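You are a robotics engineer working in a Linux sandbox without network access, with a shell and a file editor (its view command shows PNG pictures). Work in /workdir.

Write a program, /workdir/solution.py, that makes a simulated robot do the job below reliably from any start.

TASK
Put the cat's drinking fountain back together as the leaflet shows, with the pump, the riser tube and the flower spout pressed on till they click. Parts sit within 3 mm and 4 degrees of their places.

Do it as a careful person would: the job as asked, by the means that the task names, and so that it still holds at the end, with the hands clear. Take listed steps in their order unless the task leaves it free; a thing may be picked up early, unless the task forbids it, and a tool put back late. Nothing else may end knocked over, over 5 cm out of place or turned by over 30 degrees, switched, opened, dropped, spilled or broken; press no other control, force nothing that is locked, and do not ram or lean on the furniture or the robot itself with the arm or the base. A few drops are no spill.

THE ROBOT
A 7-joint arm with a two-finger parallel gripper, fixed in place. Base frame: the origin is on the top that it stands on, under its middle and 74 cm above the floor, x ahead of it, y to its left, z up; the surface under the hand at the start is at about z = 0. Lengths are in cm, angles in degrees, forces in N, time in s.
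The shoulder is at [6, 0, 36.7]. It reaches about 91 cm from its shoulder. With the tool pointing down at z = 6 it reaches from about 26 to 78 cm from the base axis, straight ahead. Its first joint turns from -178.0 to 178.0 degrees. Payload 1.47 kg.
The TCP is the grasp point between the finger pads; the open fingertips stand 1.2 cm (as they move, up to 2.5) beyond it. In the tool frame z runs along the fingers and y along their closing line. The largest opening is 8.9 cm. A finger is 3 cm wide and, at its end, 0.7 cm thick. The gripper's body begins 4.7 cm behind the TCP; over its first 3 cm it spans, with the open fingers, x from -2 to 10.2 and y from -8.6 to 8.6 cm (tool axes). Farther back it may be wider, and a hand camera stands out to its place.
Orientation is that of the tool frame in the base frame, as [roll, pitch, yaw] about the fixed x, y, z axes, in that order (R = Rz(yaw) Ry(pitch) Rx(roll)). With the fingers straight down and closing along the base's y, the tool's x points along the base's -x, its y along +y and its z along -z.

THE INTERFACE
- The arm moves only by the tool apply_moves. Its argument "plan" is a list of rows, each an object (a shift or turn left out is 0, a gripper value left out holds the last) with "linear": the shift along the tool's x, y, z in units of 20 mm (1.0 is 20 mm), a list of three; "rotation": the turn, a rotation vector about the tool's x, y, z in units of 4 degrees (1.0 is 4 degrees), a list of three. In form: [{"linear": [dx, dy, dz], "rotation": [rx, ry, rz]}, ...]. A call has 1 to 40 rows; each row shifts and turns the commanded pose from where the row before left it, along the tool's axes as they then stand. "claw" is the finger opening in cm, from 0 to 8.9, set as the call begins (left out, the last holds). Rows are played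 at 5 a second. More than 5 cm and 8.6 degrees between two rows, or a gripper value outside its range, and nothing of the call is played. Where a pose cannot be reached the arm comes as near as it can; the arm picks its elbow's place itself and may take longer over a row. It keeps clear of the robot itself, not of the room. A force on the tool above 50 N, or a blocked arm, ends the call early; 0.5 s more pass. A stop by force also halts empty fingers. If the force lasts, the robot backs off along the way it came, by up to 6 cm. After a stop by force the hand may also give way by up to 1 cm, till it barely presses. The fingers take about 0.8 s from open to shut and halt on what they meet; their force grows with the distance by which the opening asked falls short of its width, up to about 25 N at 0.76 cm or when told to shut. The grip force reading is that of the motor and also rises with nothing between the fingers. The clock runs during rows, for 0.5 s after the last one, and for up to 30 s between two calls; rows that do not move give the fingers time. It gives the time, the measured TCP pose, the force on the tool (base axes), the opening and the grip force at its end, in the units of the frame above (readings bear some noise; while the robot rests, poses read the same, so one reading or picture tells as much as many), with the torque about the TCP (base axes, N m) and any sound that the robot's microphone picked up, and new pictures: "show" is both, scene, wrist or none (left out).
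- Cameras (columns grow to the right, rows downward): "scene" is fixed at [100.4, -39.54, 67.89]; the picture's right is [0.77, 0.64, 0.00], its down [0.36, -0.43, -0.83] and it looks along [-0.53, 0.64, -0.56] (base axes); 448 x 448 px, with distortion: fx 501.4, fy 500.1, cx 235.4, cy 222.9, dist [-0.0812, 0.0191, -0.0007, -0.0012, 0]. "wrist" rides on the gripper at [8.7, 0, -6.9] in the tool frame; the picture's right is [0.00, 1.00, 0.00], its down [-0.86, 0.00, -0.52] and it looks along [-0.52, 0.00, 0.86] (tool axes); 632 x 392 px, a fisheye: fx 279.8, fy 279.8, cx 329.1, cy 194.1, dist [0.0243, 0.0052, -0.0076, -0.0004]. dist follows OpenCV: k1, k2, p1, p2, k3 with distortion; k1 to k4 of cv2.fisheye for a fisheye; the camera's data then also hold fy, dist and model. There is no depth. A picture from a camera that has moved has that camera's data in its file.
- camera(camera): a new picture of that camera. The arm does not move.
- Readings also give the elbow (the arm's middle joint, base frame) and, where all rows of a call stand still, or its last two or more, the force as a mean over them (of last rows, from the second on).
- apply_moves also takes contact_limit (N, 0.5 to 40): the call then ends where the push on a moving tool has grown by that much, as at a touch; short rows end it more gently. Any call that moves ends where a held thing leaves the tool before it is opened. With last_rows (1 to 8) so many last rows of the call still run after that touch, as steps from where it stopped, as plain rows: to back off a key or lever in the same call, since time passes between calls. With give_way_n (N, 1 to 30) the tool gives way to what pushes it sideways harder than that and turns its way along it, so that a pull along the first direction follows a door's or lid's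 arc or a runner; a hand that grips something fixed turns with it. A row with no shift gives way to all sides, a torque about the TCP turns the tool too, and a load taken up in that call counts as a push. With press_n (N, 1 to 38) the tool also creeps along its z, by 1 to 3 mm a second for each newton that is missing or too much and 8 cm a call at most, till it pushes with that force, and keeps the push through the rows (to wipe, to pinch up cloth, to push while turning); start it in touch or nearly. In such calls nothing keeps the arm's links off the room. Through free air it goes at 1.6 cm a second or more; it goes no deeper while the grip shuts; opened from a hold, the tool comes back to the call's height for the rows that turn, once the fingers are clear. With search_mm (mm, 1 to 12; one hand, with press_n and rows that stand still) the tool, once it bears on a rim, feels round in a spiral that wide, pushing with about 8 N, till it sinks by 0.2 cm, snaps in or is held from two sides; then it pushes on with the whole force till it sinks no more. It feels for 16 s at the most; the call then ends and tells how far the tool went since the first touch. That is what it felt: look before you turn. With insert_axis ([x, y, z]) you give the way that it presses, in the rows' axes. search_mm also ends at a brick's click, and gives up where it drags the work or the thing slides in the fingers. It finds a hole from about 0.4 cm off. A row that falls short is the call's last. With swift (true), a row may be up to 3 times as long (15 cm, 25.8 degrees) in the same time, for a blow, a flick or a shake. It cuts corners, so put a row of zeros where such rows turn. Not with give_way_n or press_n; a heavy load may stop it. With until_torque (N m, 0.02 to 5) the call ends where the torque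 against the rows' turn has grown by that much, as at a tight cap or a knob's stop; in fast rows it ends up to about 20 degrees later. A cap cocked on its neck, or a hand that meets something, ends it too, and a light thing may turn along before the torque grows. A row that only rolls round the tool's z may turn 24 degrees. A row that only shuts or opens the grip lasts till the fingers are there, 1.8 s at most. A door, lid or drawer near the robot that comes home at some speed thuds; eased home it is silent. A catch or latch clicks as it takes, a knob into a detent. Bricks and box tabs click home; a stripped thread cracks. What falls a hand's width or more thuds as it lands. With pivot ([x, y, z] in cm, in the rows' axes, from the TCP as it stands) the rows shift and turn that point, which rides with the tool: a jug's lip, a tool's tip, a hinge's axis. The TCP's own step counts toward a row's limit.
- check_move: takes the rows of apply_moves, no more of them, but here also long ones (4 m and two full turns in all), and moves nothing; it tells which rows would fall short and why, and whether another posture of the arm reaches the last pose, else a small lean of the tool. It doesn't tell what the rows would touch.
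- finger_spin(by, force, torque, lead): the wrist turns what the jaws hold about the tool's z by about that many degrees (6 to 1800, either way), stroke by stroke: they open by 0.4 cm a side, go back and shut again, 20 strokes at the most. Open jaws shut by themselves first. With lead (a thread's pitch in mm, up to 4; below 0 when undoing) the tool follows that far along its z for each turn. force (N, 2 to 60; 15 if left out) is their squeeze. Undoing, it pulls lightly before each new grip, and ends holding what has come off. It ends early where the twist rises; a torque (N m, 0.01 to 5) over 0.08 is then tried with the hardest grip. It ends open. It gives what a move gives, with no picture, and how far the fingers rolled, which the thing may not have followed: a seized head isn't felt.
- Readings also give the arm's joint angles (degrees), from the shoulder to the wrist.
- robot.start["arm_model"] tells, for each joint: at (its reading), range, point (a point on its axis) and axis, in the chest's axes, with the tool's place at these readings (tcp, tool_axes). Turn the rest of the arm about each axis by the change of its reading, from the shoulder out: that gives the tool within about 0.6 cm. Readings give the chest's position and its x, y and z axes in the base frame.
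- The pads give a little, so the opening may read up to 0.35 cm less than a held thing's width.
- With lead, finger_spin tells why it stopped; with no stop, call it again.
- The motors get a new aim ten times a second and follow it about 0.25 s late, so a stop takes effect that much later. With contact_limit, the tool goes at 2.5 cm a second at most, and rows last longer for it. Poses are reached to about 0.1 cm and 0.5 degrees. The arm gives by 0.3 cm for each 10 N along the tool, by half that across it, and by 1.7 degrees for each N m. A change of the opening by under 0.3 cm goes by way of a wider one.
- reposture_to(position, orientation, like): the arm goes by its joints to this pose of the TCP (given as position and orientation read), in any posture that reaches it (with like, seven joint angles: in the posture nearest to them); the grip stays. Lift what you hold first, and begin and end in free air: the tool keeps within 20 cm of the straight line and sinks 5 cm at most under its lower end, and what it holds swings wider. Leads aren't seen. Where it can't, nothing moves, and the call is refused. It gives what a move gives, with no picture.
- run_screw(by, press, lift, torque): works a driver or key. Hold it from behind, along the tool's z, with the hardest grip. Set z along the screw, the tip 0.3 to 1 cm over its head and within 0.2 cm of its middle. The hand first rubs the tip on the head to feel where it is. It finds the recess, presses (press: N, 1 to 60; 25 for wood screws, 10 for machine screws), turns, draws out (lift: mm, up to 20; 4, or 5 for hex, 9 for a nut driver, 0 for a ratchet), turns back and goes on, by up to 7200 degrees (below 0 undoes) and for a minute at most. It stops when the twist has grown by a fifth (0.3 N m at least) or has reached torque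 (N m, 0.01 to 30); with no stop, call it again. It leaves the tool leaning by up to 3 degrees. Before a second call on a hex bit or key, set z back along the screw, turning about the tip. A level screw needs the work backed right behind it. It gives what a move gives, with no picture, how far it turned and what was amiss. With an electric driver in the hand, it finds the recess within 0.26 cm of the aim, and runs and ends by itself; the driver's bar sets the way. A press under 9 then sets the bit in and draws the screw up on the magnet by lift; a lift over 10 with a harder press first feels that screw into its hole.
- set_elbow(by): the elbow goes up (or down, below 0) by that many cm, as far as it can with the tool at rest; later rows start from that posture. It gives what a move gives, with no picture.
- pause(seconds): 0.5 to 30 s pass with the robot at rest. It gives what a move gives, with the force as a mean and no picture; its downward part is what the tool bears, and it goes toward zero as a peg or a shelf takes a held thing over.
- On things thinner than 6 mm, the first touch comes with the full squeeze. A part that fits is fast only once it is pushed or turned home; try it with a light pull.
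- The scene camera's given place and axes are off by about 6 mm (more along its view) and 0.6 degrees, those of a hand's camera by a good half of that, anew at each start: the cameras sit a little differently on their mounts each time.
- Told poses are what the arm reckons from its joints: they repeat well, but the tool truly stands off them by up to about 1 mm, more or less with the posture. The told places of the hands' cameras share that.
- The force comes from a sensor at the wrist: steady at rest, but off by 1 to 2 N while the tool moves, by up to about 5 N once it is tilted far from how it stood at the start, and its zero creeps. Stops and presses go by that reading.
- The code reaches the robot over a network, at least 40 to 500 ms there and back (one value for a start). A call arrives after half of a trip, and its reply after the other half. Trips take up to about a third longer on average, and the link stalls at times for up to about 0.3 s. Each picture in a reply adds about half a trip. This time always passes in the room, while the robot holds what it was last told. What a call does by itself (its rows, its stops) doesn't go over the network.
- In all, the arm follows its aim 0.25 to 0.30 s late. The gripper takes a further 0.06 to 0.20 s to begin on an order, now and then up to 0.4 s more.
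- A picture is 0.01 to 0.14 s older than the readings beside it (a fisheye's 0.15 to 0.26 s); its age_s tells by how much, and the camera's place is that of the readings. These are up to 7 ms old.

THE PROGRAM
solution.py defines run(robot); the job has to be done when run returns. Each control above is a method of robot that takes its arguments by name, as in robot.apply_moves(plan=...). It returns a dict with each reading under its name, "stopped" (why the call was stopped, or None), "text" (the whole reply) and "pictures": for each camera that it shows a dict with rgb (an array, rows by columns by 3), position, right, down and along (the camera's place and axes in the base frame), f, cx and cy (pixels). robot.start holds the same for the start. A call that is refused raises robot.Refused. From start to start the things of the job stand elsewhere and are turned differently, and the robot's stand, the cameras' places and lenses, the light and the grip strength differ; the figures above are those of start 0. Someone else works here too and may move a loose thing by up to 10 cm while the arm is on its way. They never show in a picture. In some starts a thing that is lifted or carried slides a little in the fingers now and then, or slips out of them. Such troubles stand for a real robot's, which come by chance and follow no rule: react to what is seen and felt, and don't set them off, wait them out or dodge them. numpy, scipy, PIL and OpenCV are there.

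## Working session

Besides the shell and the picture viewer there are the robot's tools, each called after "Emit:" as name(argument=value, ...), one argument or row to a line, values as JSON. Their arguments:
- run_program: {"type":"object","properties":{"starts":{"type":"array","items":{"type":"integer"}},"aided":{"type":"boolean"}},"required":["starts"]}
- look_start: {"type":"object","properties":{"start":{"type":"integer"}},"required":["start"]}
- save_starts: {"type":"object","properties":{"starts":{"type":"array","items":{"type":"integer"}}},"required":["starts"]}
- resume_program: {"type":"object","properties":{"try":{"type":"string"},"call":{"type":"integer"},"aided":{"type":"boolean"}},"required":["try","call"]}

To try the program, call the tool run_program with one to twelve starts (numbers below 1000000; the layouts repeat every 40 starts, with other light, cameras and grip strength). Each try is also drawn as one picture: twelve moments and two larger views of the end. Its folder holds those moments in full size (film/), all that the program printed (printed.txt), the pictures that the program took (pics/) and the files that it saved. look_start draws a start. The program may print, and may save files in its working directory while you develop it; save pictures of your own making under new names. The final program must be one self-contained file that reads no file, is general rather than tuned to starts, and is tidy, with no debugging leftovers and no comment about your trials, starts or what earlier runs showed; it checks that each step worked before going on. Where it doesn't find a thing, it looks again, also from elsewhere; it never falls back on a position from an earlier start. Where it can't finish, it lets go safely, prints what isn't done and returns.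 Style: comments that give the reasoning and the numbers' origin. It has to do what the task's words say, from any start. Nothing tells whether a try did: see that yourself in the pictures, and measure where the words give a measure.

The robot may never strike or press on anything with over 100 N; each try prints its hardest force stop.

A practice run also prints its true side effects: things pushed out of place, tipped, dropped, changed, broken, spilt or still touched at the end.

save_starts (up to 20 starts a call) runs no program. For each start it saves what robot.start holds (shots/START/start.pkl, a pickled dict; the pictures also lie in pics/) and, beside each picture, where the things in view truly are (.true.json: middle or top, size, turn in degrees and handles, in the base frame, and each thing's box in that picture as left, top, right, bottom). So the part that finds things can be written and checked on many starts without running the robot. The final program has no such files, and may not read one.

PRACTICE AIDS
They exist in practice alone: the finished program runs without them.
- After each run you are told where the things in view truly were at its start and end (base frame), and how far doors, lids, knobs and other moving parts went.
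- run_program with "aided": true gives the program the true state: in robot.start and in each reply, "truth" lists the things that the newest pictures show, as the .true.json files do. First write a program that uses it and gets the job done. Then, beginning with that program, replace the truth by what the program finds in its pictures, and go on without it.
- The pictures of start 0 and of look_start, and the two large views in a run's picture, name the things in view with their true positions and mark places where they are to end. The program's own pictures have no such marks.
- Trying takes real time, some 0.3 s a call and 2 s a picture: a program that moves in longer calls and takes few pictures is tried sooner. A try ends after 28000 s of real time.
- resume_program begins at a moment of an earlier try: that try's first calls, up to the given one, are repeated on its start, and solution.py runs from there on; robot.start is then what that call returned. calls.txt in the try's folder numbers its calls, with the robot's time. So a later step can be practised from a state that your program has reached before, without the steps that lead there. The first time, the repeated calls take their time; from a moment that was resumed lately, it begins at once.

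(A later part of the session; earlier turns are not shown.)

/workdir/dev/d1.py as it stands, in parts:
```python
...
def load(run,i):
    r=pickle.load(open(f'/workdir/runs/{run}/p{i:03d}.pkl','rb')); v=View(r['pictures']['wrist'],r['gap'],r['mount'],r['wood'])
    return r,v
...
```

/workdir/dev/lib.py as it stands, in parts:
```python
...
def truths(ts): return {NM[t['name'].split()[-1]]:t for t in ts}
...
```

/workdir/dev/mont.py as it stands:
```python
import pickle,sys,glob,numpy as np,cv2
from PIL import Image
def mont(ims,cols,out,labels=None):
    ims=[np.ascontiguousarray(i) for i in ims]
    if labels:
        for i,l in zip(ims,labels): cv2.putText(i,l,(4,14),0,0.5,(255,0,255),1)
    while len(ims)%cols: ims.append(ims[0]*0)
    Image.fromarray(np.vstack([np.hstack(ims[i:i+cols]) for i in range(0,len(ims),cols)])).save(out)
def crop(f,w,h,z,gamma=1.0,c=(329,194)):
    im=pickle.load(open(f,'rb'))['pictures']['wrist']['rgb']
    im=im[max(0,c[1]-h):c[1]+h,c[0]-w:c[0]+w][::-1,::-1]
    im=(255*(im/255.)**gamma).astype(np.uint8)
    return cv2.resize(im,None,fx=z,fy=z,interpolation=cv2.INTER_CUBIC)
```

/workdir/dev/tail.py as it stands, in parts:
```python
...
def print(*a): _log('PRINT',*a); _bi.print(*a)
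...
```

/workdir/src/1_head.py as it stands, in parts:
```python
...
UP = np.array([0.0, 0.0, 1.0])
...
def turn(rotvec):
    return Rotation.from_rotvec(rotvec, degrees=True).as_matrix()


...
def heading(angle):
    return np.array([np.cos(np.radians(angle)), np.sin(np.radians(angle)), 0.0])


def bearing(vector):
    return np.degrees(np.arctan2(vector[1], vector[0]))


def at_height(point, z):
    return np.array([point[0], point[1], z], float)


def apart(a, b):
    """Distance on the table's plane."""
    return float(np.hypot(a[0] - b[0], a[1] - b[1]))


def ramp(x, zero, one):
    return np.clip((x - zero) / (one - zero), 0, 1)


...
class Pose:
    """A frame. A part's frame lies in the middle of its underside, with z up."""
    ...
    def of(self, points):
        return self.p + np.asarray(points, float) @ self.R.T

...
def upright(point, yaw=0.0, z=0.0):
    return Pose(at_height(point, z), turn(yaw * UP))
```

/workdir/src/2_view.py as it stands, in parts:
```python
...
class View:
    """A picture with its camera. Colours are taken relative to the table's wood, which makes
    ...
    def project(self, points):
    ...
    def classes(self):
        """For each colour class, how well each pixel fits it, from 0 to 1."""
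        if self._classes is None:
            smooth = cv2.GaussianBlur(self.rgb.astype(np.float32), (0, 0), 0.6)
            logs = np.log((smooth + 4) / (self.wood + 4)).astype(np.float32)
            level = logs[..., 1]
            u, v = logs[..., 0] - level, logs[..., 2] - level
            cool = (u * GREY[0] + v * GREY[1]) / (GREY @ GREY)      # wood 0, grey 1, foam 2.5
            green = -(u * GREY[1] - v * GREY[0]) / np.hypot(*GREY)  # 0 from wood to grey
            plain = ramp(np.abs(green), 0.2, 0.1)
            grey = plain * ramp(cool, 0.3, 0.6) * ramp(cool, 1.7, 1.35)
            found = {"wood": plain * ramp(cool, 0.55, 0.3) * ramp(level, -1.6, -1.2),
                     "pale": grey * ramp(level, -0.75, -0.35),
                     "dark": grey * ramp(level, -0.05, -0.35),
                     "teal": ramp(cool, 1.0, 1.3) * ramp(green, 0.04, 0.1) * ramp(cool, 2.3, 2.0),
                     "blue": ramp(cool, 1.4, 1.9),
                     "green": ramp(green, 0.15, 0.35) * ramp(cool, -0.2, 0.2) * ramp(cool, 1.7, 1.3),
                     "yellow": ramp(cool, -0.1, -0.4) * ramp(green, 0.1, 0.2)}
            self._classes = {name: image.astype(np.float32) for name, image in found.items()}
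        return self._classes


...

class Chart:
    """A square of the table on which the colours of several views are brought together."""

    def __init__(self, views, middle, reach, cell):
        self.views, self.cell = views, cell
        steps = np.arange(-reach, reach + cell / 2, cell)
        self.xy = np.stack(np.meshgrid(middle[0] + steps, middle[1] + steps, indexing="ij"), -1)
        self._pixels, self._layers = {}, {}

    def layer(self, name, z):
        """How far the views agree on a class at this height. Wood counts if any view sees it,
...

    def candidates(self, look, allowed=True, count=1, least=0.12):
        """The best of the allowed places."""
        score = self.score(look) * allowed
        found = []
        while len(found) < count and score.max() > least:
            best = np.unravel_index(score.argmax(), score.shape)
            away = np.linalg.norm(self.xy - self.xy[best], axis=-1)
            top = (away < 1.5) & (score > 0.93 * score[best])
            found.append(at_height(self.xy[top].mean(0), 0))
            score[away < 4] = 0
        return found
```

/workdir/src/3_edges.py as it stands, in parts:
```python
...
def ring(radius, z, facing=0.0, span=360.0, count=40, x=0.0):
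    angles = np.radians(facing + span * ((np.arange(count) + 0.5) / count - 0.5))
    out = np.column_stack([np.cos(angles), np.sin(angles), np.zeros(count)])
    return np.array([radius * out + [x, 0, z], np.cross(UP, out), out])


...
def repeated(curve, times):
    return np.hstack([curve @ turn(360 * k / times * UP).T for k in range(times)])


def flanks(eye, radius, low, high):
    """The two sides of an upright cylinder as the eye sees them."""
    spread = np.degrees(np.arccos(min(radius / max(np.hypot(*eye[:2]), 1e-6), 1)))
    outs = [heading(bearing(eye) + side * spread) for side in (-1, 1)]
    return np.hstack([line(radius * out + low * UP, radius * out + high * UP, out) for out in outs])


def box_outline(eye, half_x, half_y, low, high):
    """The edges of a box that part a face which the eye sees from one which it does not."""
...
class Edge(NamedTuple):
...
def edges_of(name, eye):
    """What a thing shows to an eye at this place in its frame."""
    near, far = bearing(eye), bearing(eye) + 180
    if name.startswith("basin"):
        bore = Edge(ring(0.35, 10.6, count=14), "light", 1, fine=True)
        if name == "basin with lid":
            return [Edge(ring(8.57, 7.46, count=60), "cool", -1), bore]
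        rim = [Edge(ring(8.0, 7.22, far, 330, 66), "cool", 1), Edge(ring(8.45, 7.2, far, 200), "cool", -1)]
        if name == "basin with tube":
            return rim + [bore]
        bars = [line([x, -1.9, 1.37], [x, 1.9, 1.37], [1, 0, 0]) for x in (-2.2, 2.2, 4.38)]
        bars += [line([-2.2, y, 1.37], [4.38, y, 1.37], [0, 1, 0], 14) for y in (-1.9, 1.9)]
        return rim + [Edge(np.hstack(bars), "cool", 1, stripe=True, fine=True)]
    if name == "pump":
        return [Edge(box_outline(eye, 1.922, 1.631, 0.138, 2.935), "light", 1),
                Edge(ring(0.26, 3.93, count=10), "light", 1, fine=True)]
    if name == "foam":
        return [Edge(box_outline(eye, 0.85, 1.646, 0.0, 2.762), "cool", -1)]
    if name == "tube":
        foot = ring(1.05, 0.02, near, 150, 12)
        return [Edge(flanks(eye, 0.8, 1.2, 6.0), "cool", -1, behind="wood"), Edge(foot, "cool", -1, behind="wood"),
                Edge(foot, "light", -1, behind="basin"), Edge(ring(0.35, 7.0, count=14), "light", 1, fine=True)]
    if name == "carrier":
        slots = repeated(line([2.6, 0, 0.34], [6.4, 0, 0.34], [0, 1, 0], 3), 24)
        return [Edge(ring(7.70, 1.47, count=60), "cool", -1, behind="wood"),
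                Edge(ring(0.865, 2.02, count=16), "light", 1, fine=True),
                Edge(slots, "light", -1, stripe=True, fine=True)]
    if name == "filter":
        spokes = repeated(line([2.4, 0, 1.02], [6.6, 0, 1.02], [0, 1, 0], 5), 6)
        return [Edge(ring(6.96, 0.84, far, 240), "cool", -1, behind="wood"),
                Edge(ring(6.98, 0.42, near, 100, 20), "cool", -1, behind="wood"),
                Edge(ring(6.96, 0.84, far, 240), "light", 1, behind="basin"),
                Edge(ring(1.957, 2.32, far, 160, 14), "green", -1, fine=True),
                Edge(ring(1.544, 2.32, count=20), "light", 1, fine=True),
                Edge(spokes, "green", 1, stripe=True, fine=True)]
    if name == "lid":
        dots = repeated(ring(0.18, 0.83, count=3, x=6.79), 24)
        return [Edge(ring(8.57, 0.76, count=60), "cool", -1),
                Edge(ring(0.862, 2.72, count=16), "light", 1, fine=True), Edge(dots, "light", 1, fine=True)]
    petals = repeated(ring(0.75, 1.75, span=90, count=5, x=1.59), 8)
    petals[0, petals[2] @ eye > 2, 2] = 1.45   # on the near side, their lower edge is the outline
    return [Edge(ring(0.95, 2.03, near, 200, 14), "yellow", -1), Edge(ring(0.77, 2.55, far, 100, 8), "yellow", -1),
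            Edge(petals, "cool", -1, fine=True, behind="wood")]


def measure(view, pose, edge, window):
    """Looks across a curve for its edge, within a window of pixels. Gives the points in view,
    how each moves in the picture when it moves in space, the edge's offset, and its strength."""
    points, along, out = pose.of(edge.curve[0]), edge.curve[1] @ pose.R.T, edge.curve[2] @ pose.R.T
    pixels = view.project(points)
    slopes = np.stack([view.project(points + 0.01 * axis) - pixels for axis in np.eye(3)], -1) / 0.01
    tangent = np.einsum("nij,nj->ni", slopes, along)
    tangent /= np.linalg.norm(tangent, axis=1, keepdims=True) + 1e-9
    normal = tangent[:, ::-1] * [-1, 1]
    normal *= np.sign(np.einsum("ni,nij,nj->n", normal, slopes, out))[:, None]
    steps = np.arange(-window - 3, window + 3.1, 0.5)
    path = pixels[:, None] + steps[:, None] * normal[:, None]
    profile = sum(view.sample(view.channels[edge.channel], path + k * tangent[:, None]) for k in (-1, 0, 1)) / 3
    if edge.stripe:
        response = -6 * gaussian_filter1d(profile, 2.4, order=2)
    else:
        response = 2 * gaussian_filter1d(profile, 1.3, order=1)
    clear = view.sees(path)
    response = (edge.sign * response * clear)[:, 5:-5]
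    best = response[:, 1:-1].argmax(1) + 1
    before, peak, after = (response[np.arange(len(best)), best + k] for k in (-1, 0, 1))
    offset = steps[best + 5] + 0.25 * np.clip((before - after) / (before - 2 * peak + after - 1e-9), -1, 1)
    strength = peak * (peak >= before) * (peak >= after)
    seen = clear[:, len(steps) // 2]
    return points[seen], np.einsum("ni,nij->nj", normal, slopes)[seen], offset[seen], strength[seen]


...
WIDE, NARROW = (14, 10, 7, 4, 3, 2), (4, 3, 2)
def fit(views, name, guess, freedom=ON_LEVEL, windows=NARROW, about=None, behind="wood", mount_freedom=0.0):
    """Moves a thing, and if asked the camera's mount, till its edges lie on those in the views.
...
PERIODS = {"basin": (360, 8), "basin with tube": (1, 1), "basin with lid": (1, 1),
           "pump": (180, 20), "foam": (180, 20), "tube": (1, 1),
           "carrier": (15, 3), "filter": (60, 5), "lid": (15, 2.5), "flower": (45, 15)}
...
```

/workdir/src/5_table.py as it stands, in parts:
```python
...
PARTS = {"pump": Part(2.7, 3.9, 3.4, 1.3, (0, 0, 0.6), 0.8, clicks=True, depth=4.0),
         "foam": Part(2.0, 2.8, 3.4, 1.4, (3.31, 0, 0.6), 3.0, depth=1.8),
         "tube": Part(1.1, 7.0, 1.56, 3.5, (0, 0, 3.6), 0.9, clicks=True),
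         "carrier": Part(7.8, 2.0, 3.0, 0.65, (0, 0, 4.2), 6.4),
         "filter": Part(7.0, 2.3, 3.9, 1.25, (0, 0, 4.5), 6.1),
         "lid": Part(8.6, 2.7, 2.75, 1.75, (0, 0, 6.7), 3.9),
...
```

Emit:
run_program(
  starts=[2,4,5,6,7,10,11,12],
  aided=true,
)

```text
start 2: the program ran to its end; ended at 265 s after 149 calls; force stops 0; side effects: none; picture: runs/016_start2/film.png
truly, at the start (base frame, cm): fountain basin middle [45.7, 5.9, 3.6], turned 33.0 degrees; foam block middle [61.0, 0.7, 1.4], turned 71.0 degrees; filter carrier middle [67.4, 18.8, 1.0], turned -140.0 degrees; carbon filter middle [14.9, -26.6, 1.2], turned -105.0 degrees; steel drinking lid middle [32.7, -15.3, 1.4], turned -135.0 degrees; cordless pump middle [67.3, -2.5, 2.0], turned 144.0 degrees; riser tube middle [51.0, -16.7, 3.5], turned -151.0 degrees; flower spout middle [52.7, 24.5, 1.4], turned 162.0 degrees
truly, at the end (base frame, cm): fountain basin middle [45.7, 5.9, 3.6], turned 33.0 degrees; foam block middle [51.1, 7.8, 2.4], turned 15.0 degrees; filter carrier middle [67.4, 18.8, 1.0], turned -140.0 degrees; carbon filter middle [26.1, -19.6, 2.5], turned -75.0 degrees; steel drinking lid middle [32.7, -15.3, 1.4], turned -135.0 degrees; cordless pump middle [47.5, 6.5, 3.4], turned -168.0 degrees; riser tube middle [48.3, -3.8, 3.5], turned -163.0 degrees; flower spout middle [52.1, 20.0, 1.4], turned 157.0 degrees; leaflet middle [70.1, -20.5, 13.3], turned -136.0 degrees

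start 4: the program ran to its end; ended at 295 s after 146 calls; force stops 0; side effects: none; picture: runs/016_start4/film.png
truly, at the start (base frame, cm): fountain basin middle [33.3, -1.7, 3.6], turned 82.0 degrees; foam block middle [38.9, -26.4, 1.4], turned -148.0 degrees; filter carrier middle [60.1, -23.6, 1.0], turned 165.0 degrees; carbon filter middle [-4.2, -28.7, 1.2], turned 148.0 degrees; steel drinking lid middle [23.7, -26.7, 1.4], turned 2.0 degrees; cordless pump middle [44.2, -23.7, 2.0], turned 84.0 degrees; riser tube middle [44.4, -29.7, 3.5], turned 136.0 degrees; flower spout middle [53.3, -3.3, 1.4], turned 66.0 degrees; leaflet middle [38.8, -50.2, 13.3], turned -176.0 degrees
truly, at the end (base frame, cm): fountain basin middle [33.3, -1.7, 3.6], turned 82.0 degrees; foam block middle [38.1, -13.8, 1.4], turned -159.0 degrees; filter carrier middle [60.1, -23.6, 1.0], turned 165.0 degrees; carbon filter middle [-1.1, -27.7, 1.2], turned 152.0 degrees; steel drinking lid middle [23.7, -26.7, 1.4], turned 2.0 degrees; cordless pump middle [36.3, -4.2, 3.1], turned 146.0 degrees; riser tube middle [29.1, -4.2, 1.5], turned 43.0 degrees; flower spout middle [32.7, -1.5, 2.2], turned 90.0 degrees

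start 5: the program ran to its end; ended at 328 s after 142 calls; force stops 0; side effects: none; picture: runs/016_start5/film.png
truly, at the start (base frame, cm): fountain basin middle [40.3, -4.4, 3.6], turned 160.0 degrees; foam block middle [45.8, -28.1, 1.4], turned 169.0 degrees; filter carrier middle [78.2, -17.0, 1.0], turned 159.0 degrees; carbon filter middle [7.3, -30.5, 1.2], turned 171.0 degrees; steel drinking lid middle [27.1, -29.6, 1.4], turned -180.0 degrees; cordless pump middle [45.7, -37.6, 2.0], turned -13.0 degrees; riser tube middle [62.5, -25.6, 3.5], turned -2.0 degrees; flower spout middle [56.8, -3.3, 1.4], turned -14.0 degrees
truly, at the end (base frame, cm): fountain basin middle [40.3, -4.4, 3.6], turned 160.0 degrees; foam block middle [44.9, -22.3, 1.4], turned 173.0 degrees; filter carrier middle [78.2, -17.0, 1.0], turned 159.0 degrees; carbon filter middle [28.8, -15.3, 1.6], turned -134.0 degrees; steel drinking lid middle [27.1, -29.6, 1.4], turned -180.0 degrees; cordless pump middle [45.4, -36.3, 2.0], turned -26.0 degrees; riser tube middle [59.3, -19.3, 0.9], turned 61.0 degrees; flower spout middle [54.6, 11.5, 1.4], turned 3.0 degrees

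start 6: the program ran to its end; ended at 285 s after 159 calls; force stops 0; side effects: none; picture: runs/016_start6/film.png
truly, at the start (base frame, cm): fountain basin middle [44.5, -25.8, 3.6], turned -174.0 degrees; foam block middle [35.6, -10.3, 1.4], turned 154.0 degrees; filter carrier middle [75.5, -30.9, 1.0], turned -154.0 degrees; carbon filter middle [7.0, -23.7, 1.2], turned -175.0 degrees; steel drinking lid middle [24.5, -35.5, 1.4], turned 180.0 degrees; cordless pump middle [45.2, -12.7, 2.0], turned 11.0 degrees; riser tube middle [45.7, -40.8, 3.5], turned 162.0 degrees; flower spout middle [58.1, -15.4, 1.4], turned -96.0 degrees
truly, at the end (base frame, cm): fountain basin middle [44.5, -25.8, 3.6], turned -174.0 degrees; foam block middle [36.6, -12.3, 1.4], turned 158.0 degrees; filter carrier middle [75.5, -30.9, 1.0], turned -154.0 degrees; carbon filter middle [44.0, -26.1, 3.7], turned -123.0 degrees; steel drinking lid middle [24.5, -35.5, 1.4], turned 180.0 degrees; cordless pump middle [42.0, -9.7, 1.9], turned -179.0 degrees; riser tube middle [43.4, -26.6, 4.2], turned 28.0 degrees; leaflet middle [45.7, -57.7, 13.3], turned 175.0 degrees

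start 7: the program ran to its end; ended at 296 s after 143 calls; force stops 0; side effects: none; picture: runs/016_start7/film.png
truly, at the start (base frame, cm): fountain basin middle [34.7, -18.4, 3.6], turned -104.0 degrees; foam block middle [33.8, -33.6, 1.4], turned 40.0 degrees; filter carrier middle [67.9, -40.4, 1.0], turned -169.0 degrees; carbon filter middle [11.3, -24.2, 1.2], turned -180.0 degrees; steel drinking lid middle [20.6, -42.4, 1.4], turned 180.0 degrees; cordless pump middle [43.0, -44.4, 2.0], turned -6.0 degrees; riser tube middle [65.9, -14.2, 3.5], turned -91.0 degrees; flower spout middle [43.4, -34.1, 1.4], turned 16.0 degrees; leaflet middle [45.4, -64.2, 13.3], turned 180.0 degrees
truly, at the end (base frame, cm): fountain basin middle [34.7, -18.4, 3.6], turned -104.0 degrees; foam block middle [35.0, -29.2, 0.9], turned -108.0 degrees; filter carrier middle [67.9, -40.4, 1.0], turned -169.0 degrees; carbon filter middle [34.1, -18.3, 5.0], turned -139.0 degrees; steel drinking lid middle [20.6, -42.4, 1.4], turned 180.0 degrees; cordless pump middle [35.1, -18.6, 3.0], turned -22.0 degrees; riser tube middle [68.5, -8.4, 0.9], turned 136.0 degrees; flower spout middle [49.1, -42.2, 1.4], turned 62.0 degrees

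start 10: the program ran to its end; ended at 263 s after 142 calls; force stops 0; side effects: none; picture: runs/016_start10/film.png
truly, at the start (base frame, cm): fountain basin middle [47.1, 8.5, 3.6], turned -40.0 degrees; foam block middle [61.9, 13.4, 1.4], turned 131.0 degrees; filter carrier middle [66.6, 27.3, 1.0], turned -127.0 degrees; carbon filter middle [19.9, -21.8, 1.2], turned -161.0 degrees; steel drinking lid middle [42.4, -14.8, 1.4], turned -135.0 degrees; cordless pump middle [47.2, 35.9, 2.0], turned -88.0 degrees; riser tube middle [38.1, 20.9, 3.5], turned -21.0 degrees; flower spout middle [57.9, -2.3, 1.4], turned -147.0 degrees
truly, at the end (base frame, cm): fountain basin middle [47.1, 8.5, 3.6], turned -40.0 degrees; foam block middle [60.4, 14.0, 1.7], turned 156.0 degrees; filter carrier middle [66.6, 27.3, 1.0], turned -127.0 degrees; carbon filter middle [29.0, -11.7, 1.6], turned -130.0 degrees; steel drinking lid middle [42.4, -14.8, 1.4], turned -135.0 degrees; cordless pump middle [48.1, 12.3, 3.0], turned -153.0 degrees; riser tube middle [44.5, 12.3, 4.1], turned -8.0 degrees; flower spout middle [54.8, -12.2, 1.6], turned -157.0 degrees

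start 11: the program ran to its end; ended at 238 s after 133 calls; force stops 0; side effects: none; picture: runs/016_start11/film.png
truly, at the start (base frame, cm): fountain basin middle [37.8, -29.7, 3.6], turned -174.0 degrees; foam block middle [12.3, -51.1, 1.4], turned 84.0 degrees; filter carrier middle [68.0, -25.8, 1.0], turned 180.0 degrees; carbon filter middle [-5.1, -28.3, 1.2], turned 149.0 degrees; steel drinking lid middle [16.3, -36.2, 1.4], turned -170.0 degrees; cordless pump middle [36.8, -9.3, 2.0], turned -142.0 degrees; riser tube middle [33.3, -42.3, 3.5], turned 158.0 degrees; flower spout middle [45.6, -44.9, 1.4], turned 179.0 degrees
truly, at the end (base frame, cm): fountain basin middle [37.8, -29.7, 3.6], turned -174.0 degrees; foam block middle [31.0, -37.9, 0.9], turned 13.0 degrees; filter carrier middle [68.0, -25.8, 1.0], turned 180.0 degrees; carbon filter middle [12.6, -28.6, 1.9], turned -179.0 degrees; steel drinking lid middle [16.3, -36.2, 1.4], turned -170.0 degrees; cordless pump middle [36.9, -9.4, 2.0], turned -143.0 degrees; riser tube middle [34.5, -31.7, 2.2], turned -1.0 degrees; flower spout middle [45.4, -44.6, 1.4], turned 172.0 degrees

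start 12: the program ran to its end; ended at 276 s after 143 calls; force stops 0; side effects: none; picture: runs/016_start12/film.png
truly, at the start (base frame, cm): fountain basin middle [44.1, -31.4, 3.6], turned 178.0 degrees; foam block middle [26.1, -15.4, 1.4], turned -172.0 degrees; filter carrier middle [70.1, -22.5, 1.0], turned -156.0 degrees; carbon filter middle [6.6, -24.9, 1.2], turned 172.0 degrees; steel drinking lid middle [24.5, -40.5, 1.4], turned 180.0 degrees; cordless pump middle [39.8, -14.1, 2.0], turned -171.0 degrees; riser tube middle [31.7, -52.3, 3.5], turned 30.0 degrees; flower spout middle [48.5, -49.8, 1.4], turned 160.0 degrees; leaflet middle [44.9, -65.8, 13.3], turned 178.0 degrees
truly, at the end (base frame, cm): fountain basin middle [44.1, -31.4, 3.6], turned 178.0 degrees; foam block middle [29.1, -18.4, 1.4], turned 177.0 degrees; filter carrier middle [70.1, -22.5, 1.0], turned -156.0 degrees; carbon filter middle [36.7, -31.9, 8.4], turned -150.0 degrees; steel drinking lid middle [24.5, -40.5, 1.4], turned 180.0 degrees; cordless pump middle [44.3, -15.4, 1.8], turned -165.0 degrees; riser tube middle [39.9, -32.0, 2.2], turned 178.0 degrees; flower spout middle [44.9, -34.7, 2.0], turned -111.0 degrees; leaflet middle [44.9, -65.8, 13.3], turned 178.0 degrees
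```

```bash
cd /workdir && cat > dev/drops.py <<'E'
exec(open('/workdir/dev/lib.py').read())
def drops(run='016'):
    for d in sorted(glob.glob(f'/workdir/runs/{run}_*'),key=lambda d:int(d.split('start')[1])):
        for l in open(d+'/log.txt'):
            if l.startswith('DROP'):
                name=l.split()[1]; i=int(l.split()[-1]); R=[pickle.load(open(f'{d}/p{k:03d}.pkl','rb')) for k in range(i,i+4)]
                T={}
                for r in R: T.update(truths(r['truth']))
                yield d.split('start')[1],name,[View(r['pictures']['wrist'],r['gap'],r['mount'],r['wood']) for r in R],T.get(name),{k:Pose(*v) for k,v in R[0]['things'].items()},Pose(*R[0]['tool']).p
if __name__=='__main__':
    ims=[];L=[]
    for s,name,V,t,things,p in drops():
        if not t or name=='filter' or (t['tilt']<3 and t['foot_top_z'][0]<.1): continue
        v=min(V,key=lambda v:np.linalg.norm(v.project(np.array(t['centre']))-[329,130])); u=v.project(np.array(t['centre']))
        ims.append(cv2.resize(cv2.getRectSubPix(v.rgb,(70,70),(float(u[0]),float(u[1]))),(210,210),interpolation=cv2.INTER_CUBIC)); L.append(f"{s} {name} {t['tilt']}")
    mont(ims,8,'/tmp/m.png',L)
E
python3 dev/drops.py
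```

```text
(no output)
```

View /tmp/m.png

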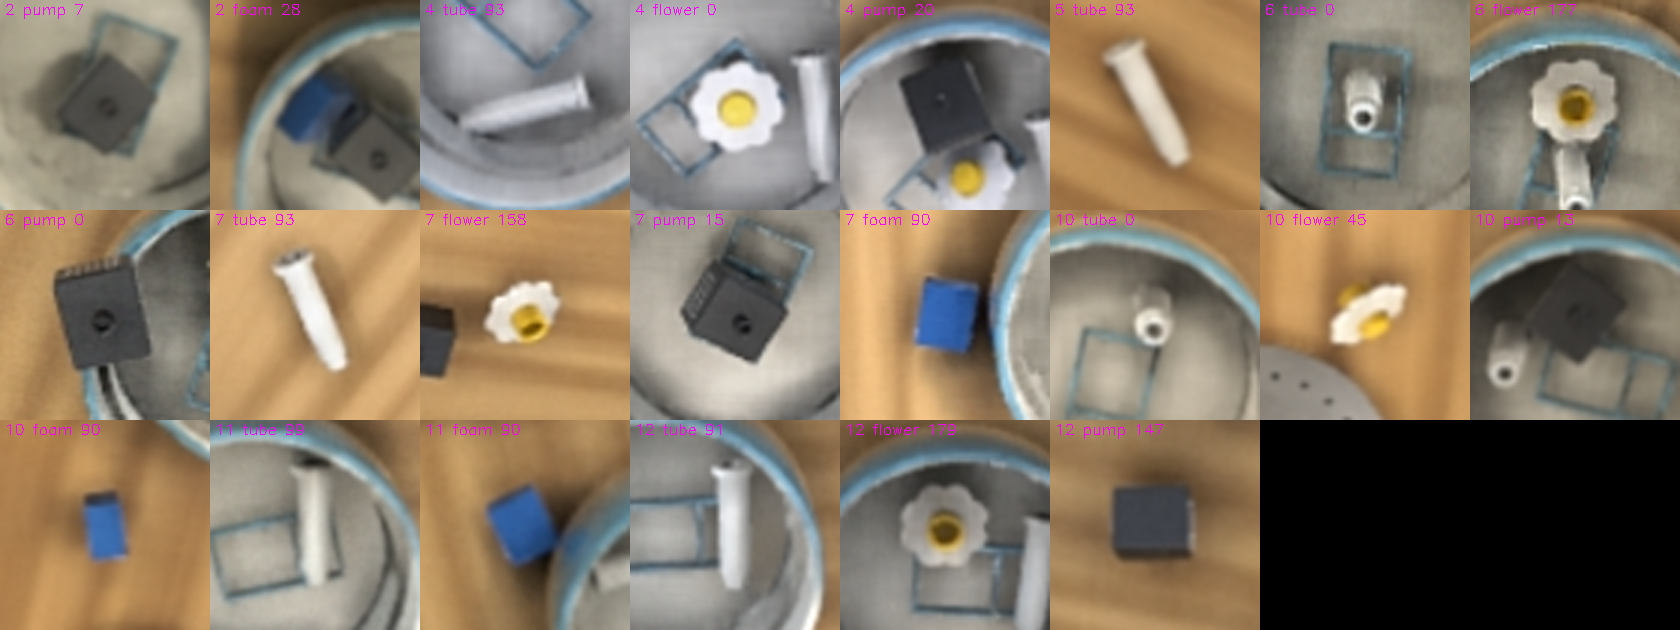

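```bash
cd /workdir && python3 - <<'E'
def sub(f,a,b,n=1):
    s=open(f).read(); assert s.count(a)>=1,(f,a); open(f,'w').write(s.replace(a,b,n))
sub('src/2_view.py','''            self._classes = {name''','''            # In the basin all is grey, and a part only stands out against what lies round it.
            above = level - (cv2.medianBlur(np.uint8(np.clip(60 * level + 150, 0, 255)), 51) - 150.0) / 60
            found["darker"] = grey * ramp(above, -0.1, -0.3)
            found["paler"] = grey * np.maximum(ramp(above, 0.04, 0.15), cv2.blur(found["wood"], (41, 41)) > 0.5)
            self._classes = {name''')
sub('src/2_view.py','''

class Chart:''','''# What a part that has fallen shows round its middle, however it lies: (class, radius, share).
FALLEN_LOOKS = {"pump": (("darker", 1.4, 1),), "foam": (("blue", 0.9, 1),),
                "tube": (("paler", 0.6, 1), ("paler", 3.4, 0.3)), "carrier": (("pale", 7, 0.9),),
                "filter": (("dark", 6.3, 0.8), ("green", 2, 0.4)), "lid": (("pale", 7.5, 0.9),),
                "flower": (("yellow", 0.7, 0.8), ("pale", 2.2, 0.5))}


class Chart:''')
s=open('src/2_view.py').read()
a=s.index('    def candidates(')
s=s[:a]+'''    def candidates(self, look, allowed=True, count=1, least=0.12, lifts=(0,)):
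        """The best of the allowed places, each with the lift by which the look fits best."""
        scores = np.array([self.score([(name, z + lift, *ring) for name, z, *ring in look]) for lift in lifts])
        score, found = scores.max(0) * allowed, []
        while len(found) < count and score.max() > least:
            best = np.unravel_index(score.argmax(), score.shape)
            away = np.linalg.norm(self.xy - self.xy[best], axis=-1)
            layer = scores[(slice(None), *best)].argmax()
            top = (away < 1.5) & (scores[layer] > 0.93 * score[best])
            found.append(at_height(self.xy[top].mean(0), lifts[layer]))
            score[away < 4] = 0
        return found
'''
open('src/2_view.py','w').write(s)
s=open('src/3_edges.py').read()
s=s.replace('''    near, far = bearing(eye), bearing(eye) + 180
''','''    near, far = bearing(eye), bearing(eye) + 180
    elevation = np.degrees(np.arctan2(eye[2] - 2, np.hypot(*eye[:2])))
''')
a=s.index('    if name == "pump":'); b=s.index('    if name == "foam":')
s=s[:a]+'''    if name == "pump":
        outlet = [Edge(ring(0.26, 3.93, count=10), "light", 1, fine=True)] * (elevation > 25)
        outlet += [Edge(np.hstack([flanks(eye, 0.45, 3.3, 3.9), ring(0.45, 3.9, far, 120, 4)]), "light", 1,
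                        fine=True)] * (abs(elevation) < 20)
        return [Edge(box_outline(eye, 1.922, 1.631, 0.138, 2.935), "light", 1)] + outlet
'''+s[b:]
a=s.index('    if name == "tube":'); b=s.index('    if name == "carrier":')
s=s[:a]+'''    if name == "tube":
        foot = ring(1.05, 0.02, near if eye[2] > 0 else far, 150, 12)
        outline = np.hstack([flanks(eye, 0.8, 1.2, 6.0), foot])
        if elevation < 35:
            outline = np.hstack([outline, flanks(eye, 0.57, 6.3, 7.0), ring(0.5, 7.0, far if eye[2] > 7 else near, 150, 6)])
            return [Edge(outline, "cool", -1, behind="wood"), Edge(outline, "light", -1, behind="basin")]
        return [Edge(outline, "cool", -1, behind="wood"), Edge(foot, "light", -1, behind="basin"),
                Edge(ring(0.35, 7.0, count=14), "light", 1, fine=True)]
'''+s[b:]
a=s.index('    petals = repeated('); b=s.index('def measure')
s=s[:a]+'''    petals = repeated(ring(0.75, 1.75, span=90, count=5, x=1.59), 8)
    petals[0, petals[2] @ (eye - 1.6 * UP) * np.sign(elevation) > 2, 2] = 1.45   # where their lower edge is the outline
    if elevation > 0:
        middle = np.hstack([ring(0.95, 2.03, near, 200, 14), ring(0.77, 2.55, far, 100, 8)])
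    else:
        middle = np.hstack([ring(0.95, 1.45, near, 200, 14), ring(0.95, 0, far, 100, 8)])
    return [Edge(middle, "yellow", -1), Edge(petals, "cool", -1, fine=True, behind="wood")]


'''+s[b:]
s+='''

def locate_fallen(views, name, middle, height, behind):
    """The fit of a part of that height whose middle is near a point, however it is turned."""
    def settle(pose, windows):
        about = Pose(pose.of(height / 2 * UP))
        return fit(views, name, pose, (1, 1, 1, 15, 15, 15), windows, about, behind)

    def best(fits, count):
        return sorted(fits, key=lambda found: -found.support)[:count]

    period, step = PERIODS[name]
    disc = name in ("carrier", "filter", "lid")
    tilts = product((20, 40) if disc else (30, 60, 90, 120, 150, 180), (0, 90) if period == 180 else (0,))
    turns = [turn(yaw * UP) @ turn(tilt * heading(side)) for tilt, side in [(0, 0), *tilts]
             for yaw in range(0, 360, 45 if disc else 24)]
    fits = [settle(Pose(middle - R @ (height / 2 * UP), R), (14, 10, 7, 5) if disc else (9, 6, 4, 3)) for R in turns]
    spins = [0] if period == 180 else np.arange(0, period, step)
    fits = [settle(found.pose @ upright((0, 0), spin), NARROW) for found in best(fits, 6) for spin in spins]
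    return settle(best(fits, 1)[0].pose, NARROW)
'''
open('src/3_edges.py','w').write(s)
E
cat > dev/t7.py <<'E'
__name__='x'; exec(open('/workdir/dev/drops.py').read())
from multiprocessing import Pool
D=[d for d in drops() if d[3] and (len(sys.argv)<2 or d[1] in sys.argv[1:])]
def one(k):
    s,name,V,t,things,p=D[k]; t0=time.time()
    ch=Chart(V,p,25,0.25); allowed=np.ones(ch.xy.shape[:2],bool)
    for o,q in things.items():
        if o not in(name,'basin'): allowed&=np.linalg.norm(ch.xy-q.p[:2],axis=-1)>3
    C=ch.candidates([(c,0,0,r,sh) for c,r,sh in FALLEN_LOOKS[name]],allowed,4,lifts=(1.3,2.5,3.7,5,7,9))
    F=[locate_fallen(V,name,c,PARTS[name].height,'basin' if apart(c,things['basin'].p)<8 else 'wood') for c in C]
    if not F: return f'{s} {name} none'
    b=int(np.argmax([f.support for f in F])); f=F[b]; e=f.pose.of(PARTS[name].height/2*UP)-t['centre']
    return f"{s} {name} in={apart(t['centre'],things['basin'].p)<8:d} cand {[round(float(np.linalg.norm(c-t['centre'])),1) for c in C]} sup {[round(f.support,2) for f in F]} err {np.linalg.norm(e):.2f} tilt {f.pose.tilt:.0f}/{t['tilt']} {time.time()-t0:.0f}s"
with Pool(4) as P: print('\n'.join(sorted(P.map(one,range(len(D))),key=lambda l:l.split()[1])))
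E
nproc; OMP_NUM_THREADS=1 python3 dev/t7.py
```

```text
2Traceback (most recent call last):
  File "/workdir/dev/t7.py", line 14, in <module>
    with Pool(4) as P: print('\n'.join(sorted(P.map(one,range(len(D))),key=lambda l:l.split()[1])))
                                              ~~~~~^^^^^^^^^^^^^^^^^^^
    return self._map_async(func, iterable, mapstar, chunksize).get()
           ~~~~~~~~~~~~~~~~~~~~~~~~~~~~~~~~~~~~~~~~~~~~~~~~~~~~~~~^^
    raise self._value
    put(task)
    ~~~^^^^^^
    self._send_bytes(_ForkingPickler.dumps(obj))
                     ~~~~~~~~~~~~~~~~~~~~~^^^^^
    cls(buf, protocol).dump(obj)
    ~~~~~~~~~~~~~~~~~~~~~~~^^^^^
_pickle.PicklingError: Can't pickle <function one at 0x7fc5d63d1580>: import of module 'x' failed
```

```bash
cd /workdir && sed -i "s/^__name__='x'; exec(open('\/workdir\/dev\/drops.py').read())/exec(open('\/workdir\/dev\/drops.py').read().split('if __name__')[0])/; s/Pool(4)/Pool(2)/" dev/t7.py && time OMP_NUM_THREADS=1 python3 dev/t7.py
```

```text
multiprocessing.pool.RemoteTraceback: 
"""
Traceback (most recent call last):
  File "/workdir/dev/t7.py", line 10, in one
    F=[locate_fallen(V,name,c,PARTS[name].height,'basin' if apart(c,things['basin'].p)<8 else 'wood') for c in C]
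       ~~~~~~~~~~~~~^^^^^^^^^^^^^^^^^^^^^^^^^^^^^^^^^^^^^^^^^^^^^^^^^^^^^^^^^^^^^^^^^^^^^^^^^^^^^^^^^
  File "<string>", line 508, in locate_fallen
  File "<string>", line 498, in settle
  File "<string>", line 449, in fit
  File "<string>", line 360, in edges_of
TypeError: can't multiply sequence by non-int of type 'numpy.bool'
"""

The above exception was the direct cause of the following exception:

Traceback (most recent call last):
  File "/workdir/dev/t7.py", line 14, in <module>
    with Pool(2) as P: print('\n'.join(sorted(P.map(one,range(len(D))),key=lambda l:l.split()[1])))
                                              ~~~~~^^^^^^^^^^^^^^^^^^^
TypeError: can't multiply sequence by non-int of type 'numpy.bool'

real	0m37.467s
user	0m49.311s
sys	0m1.248s
```

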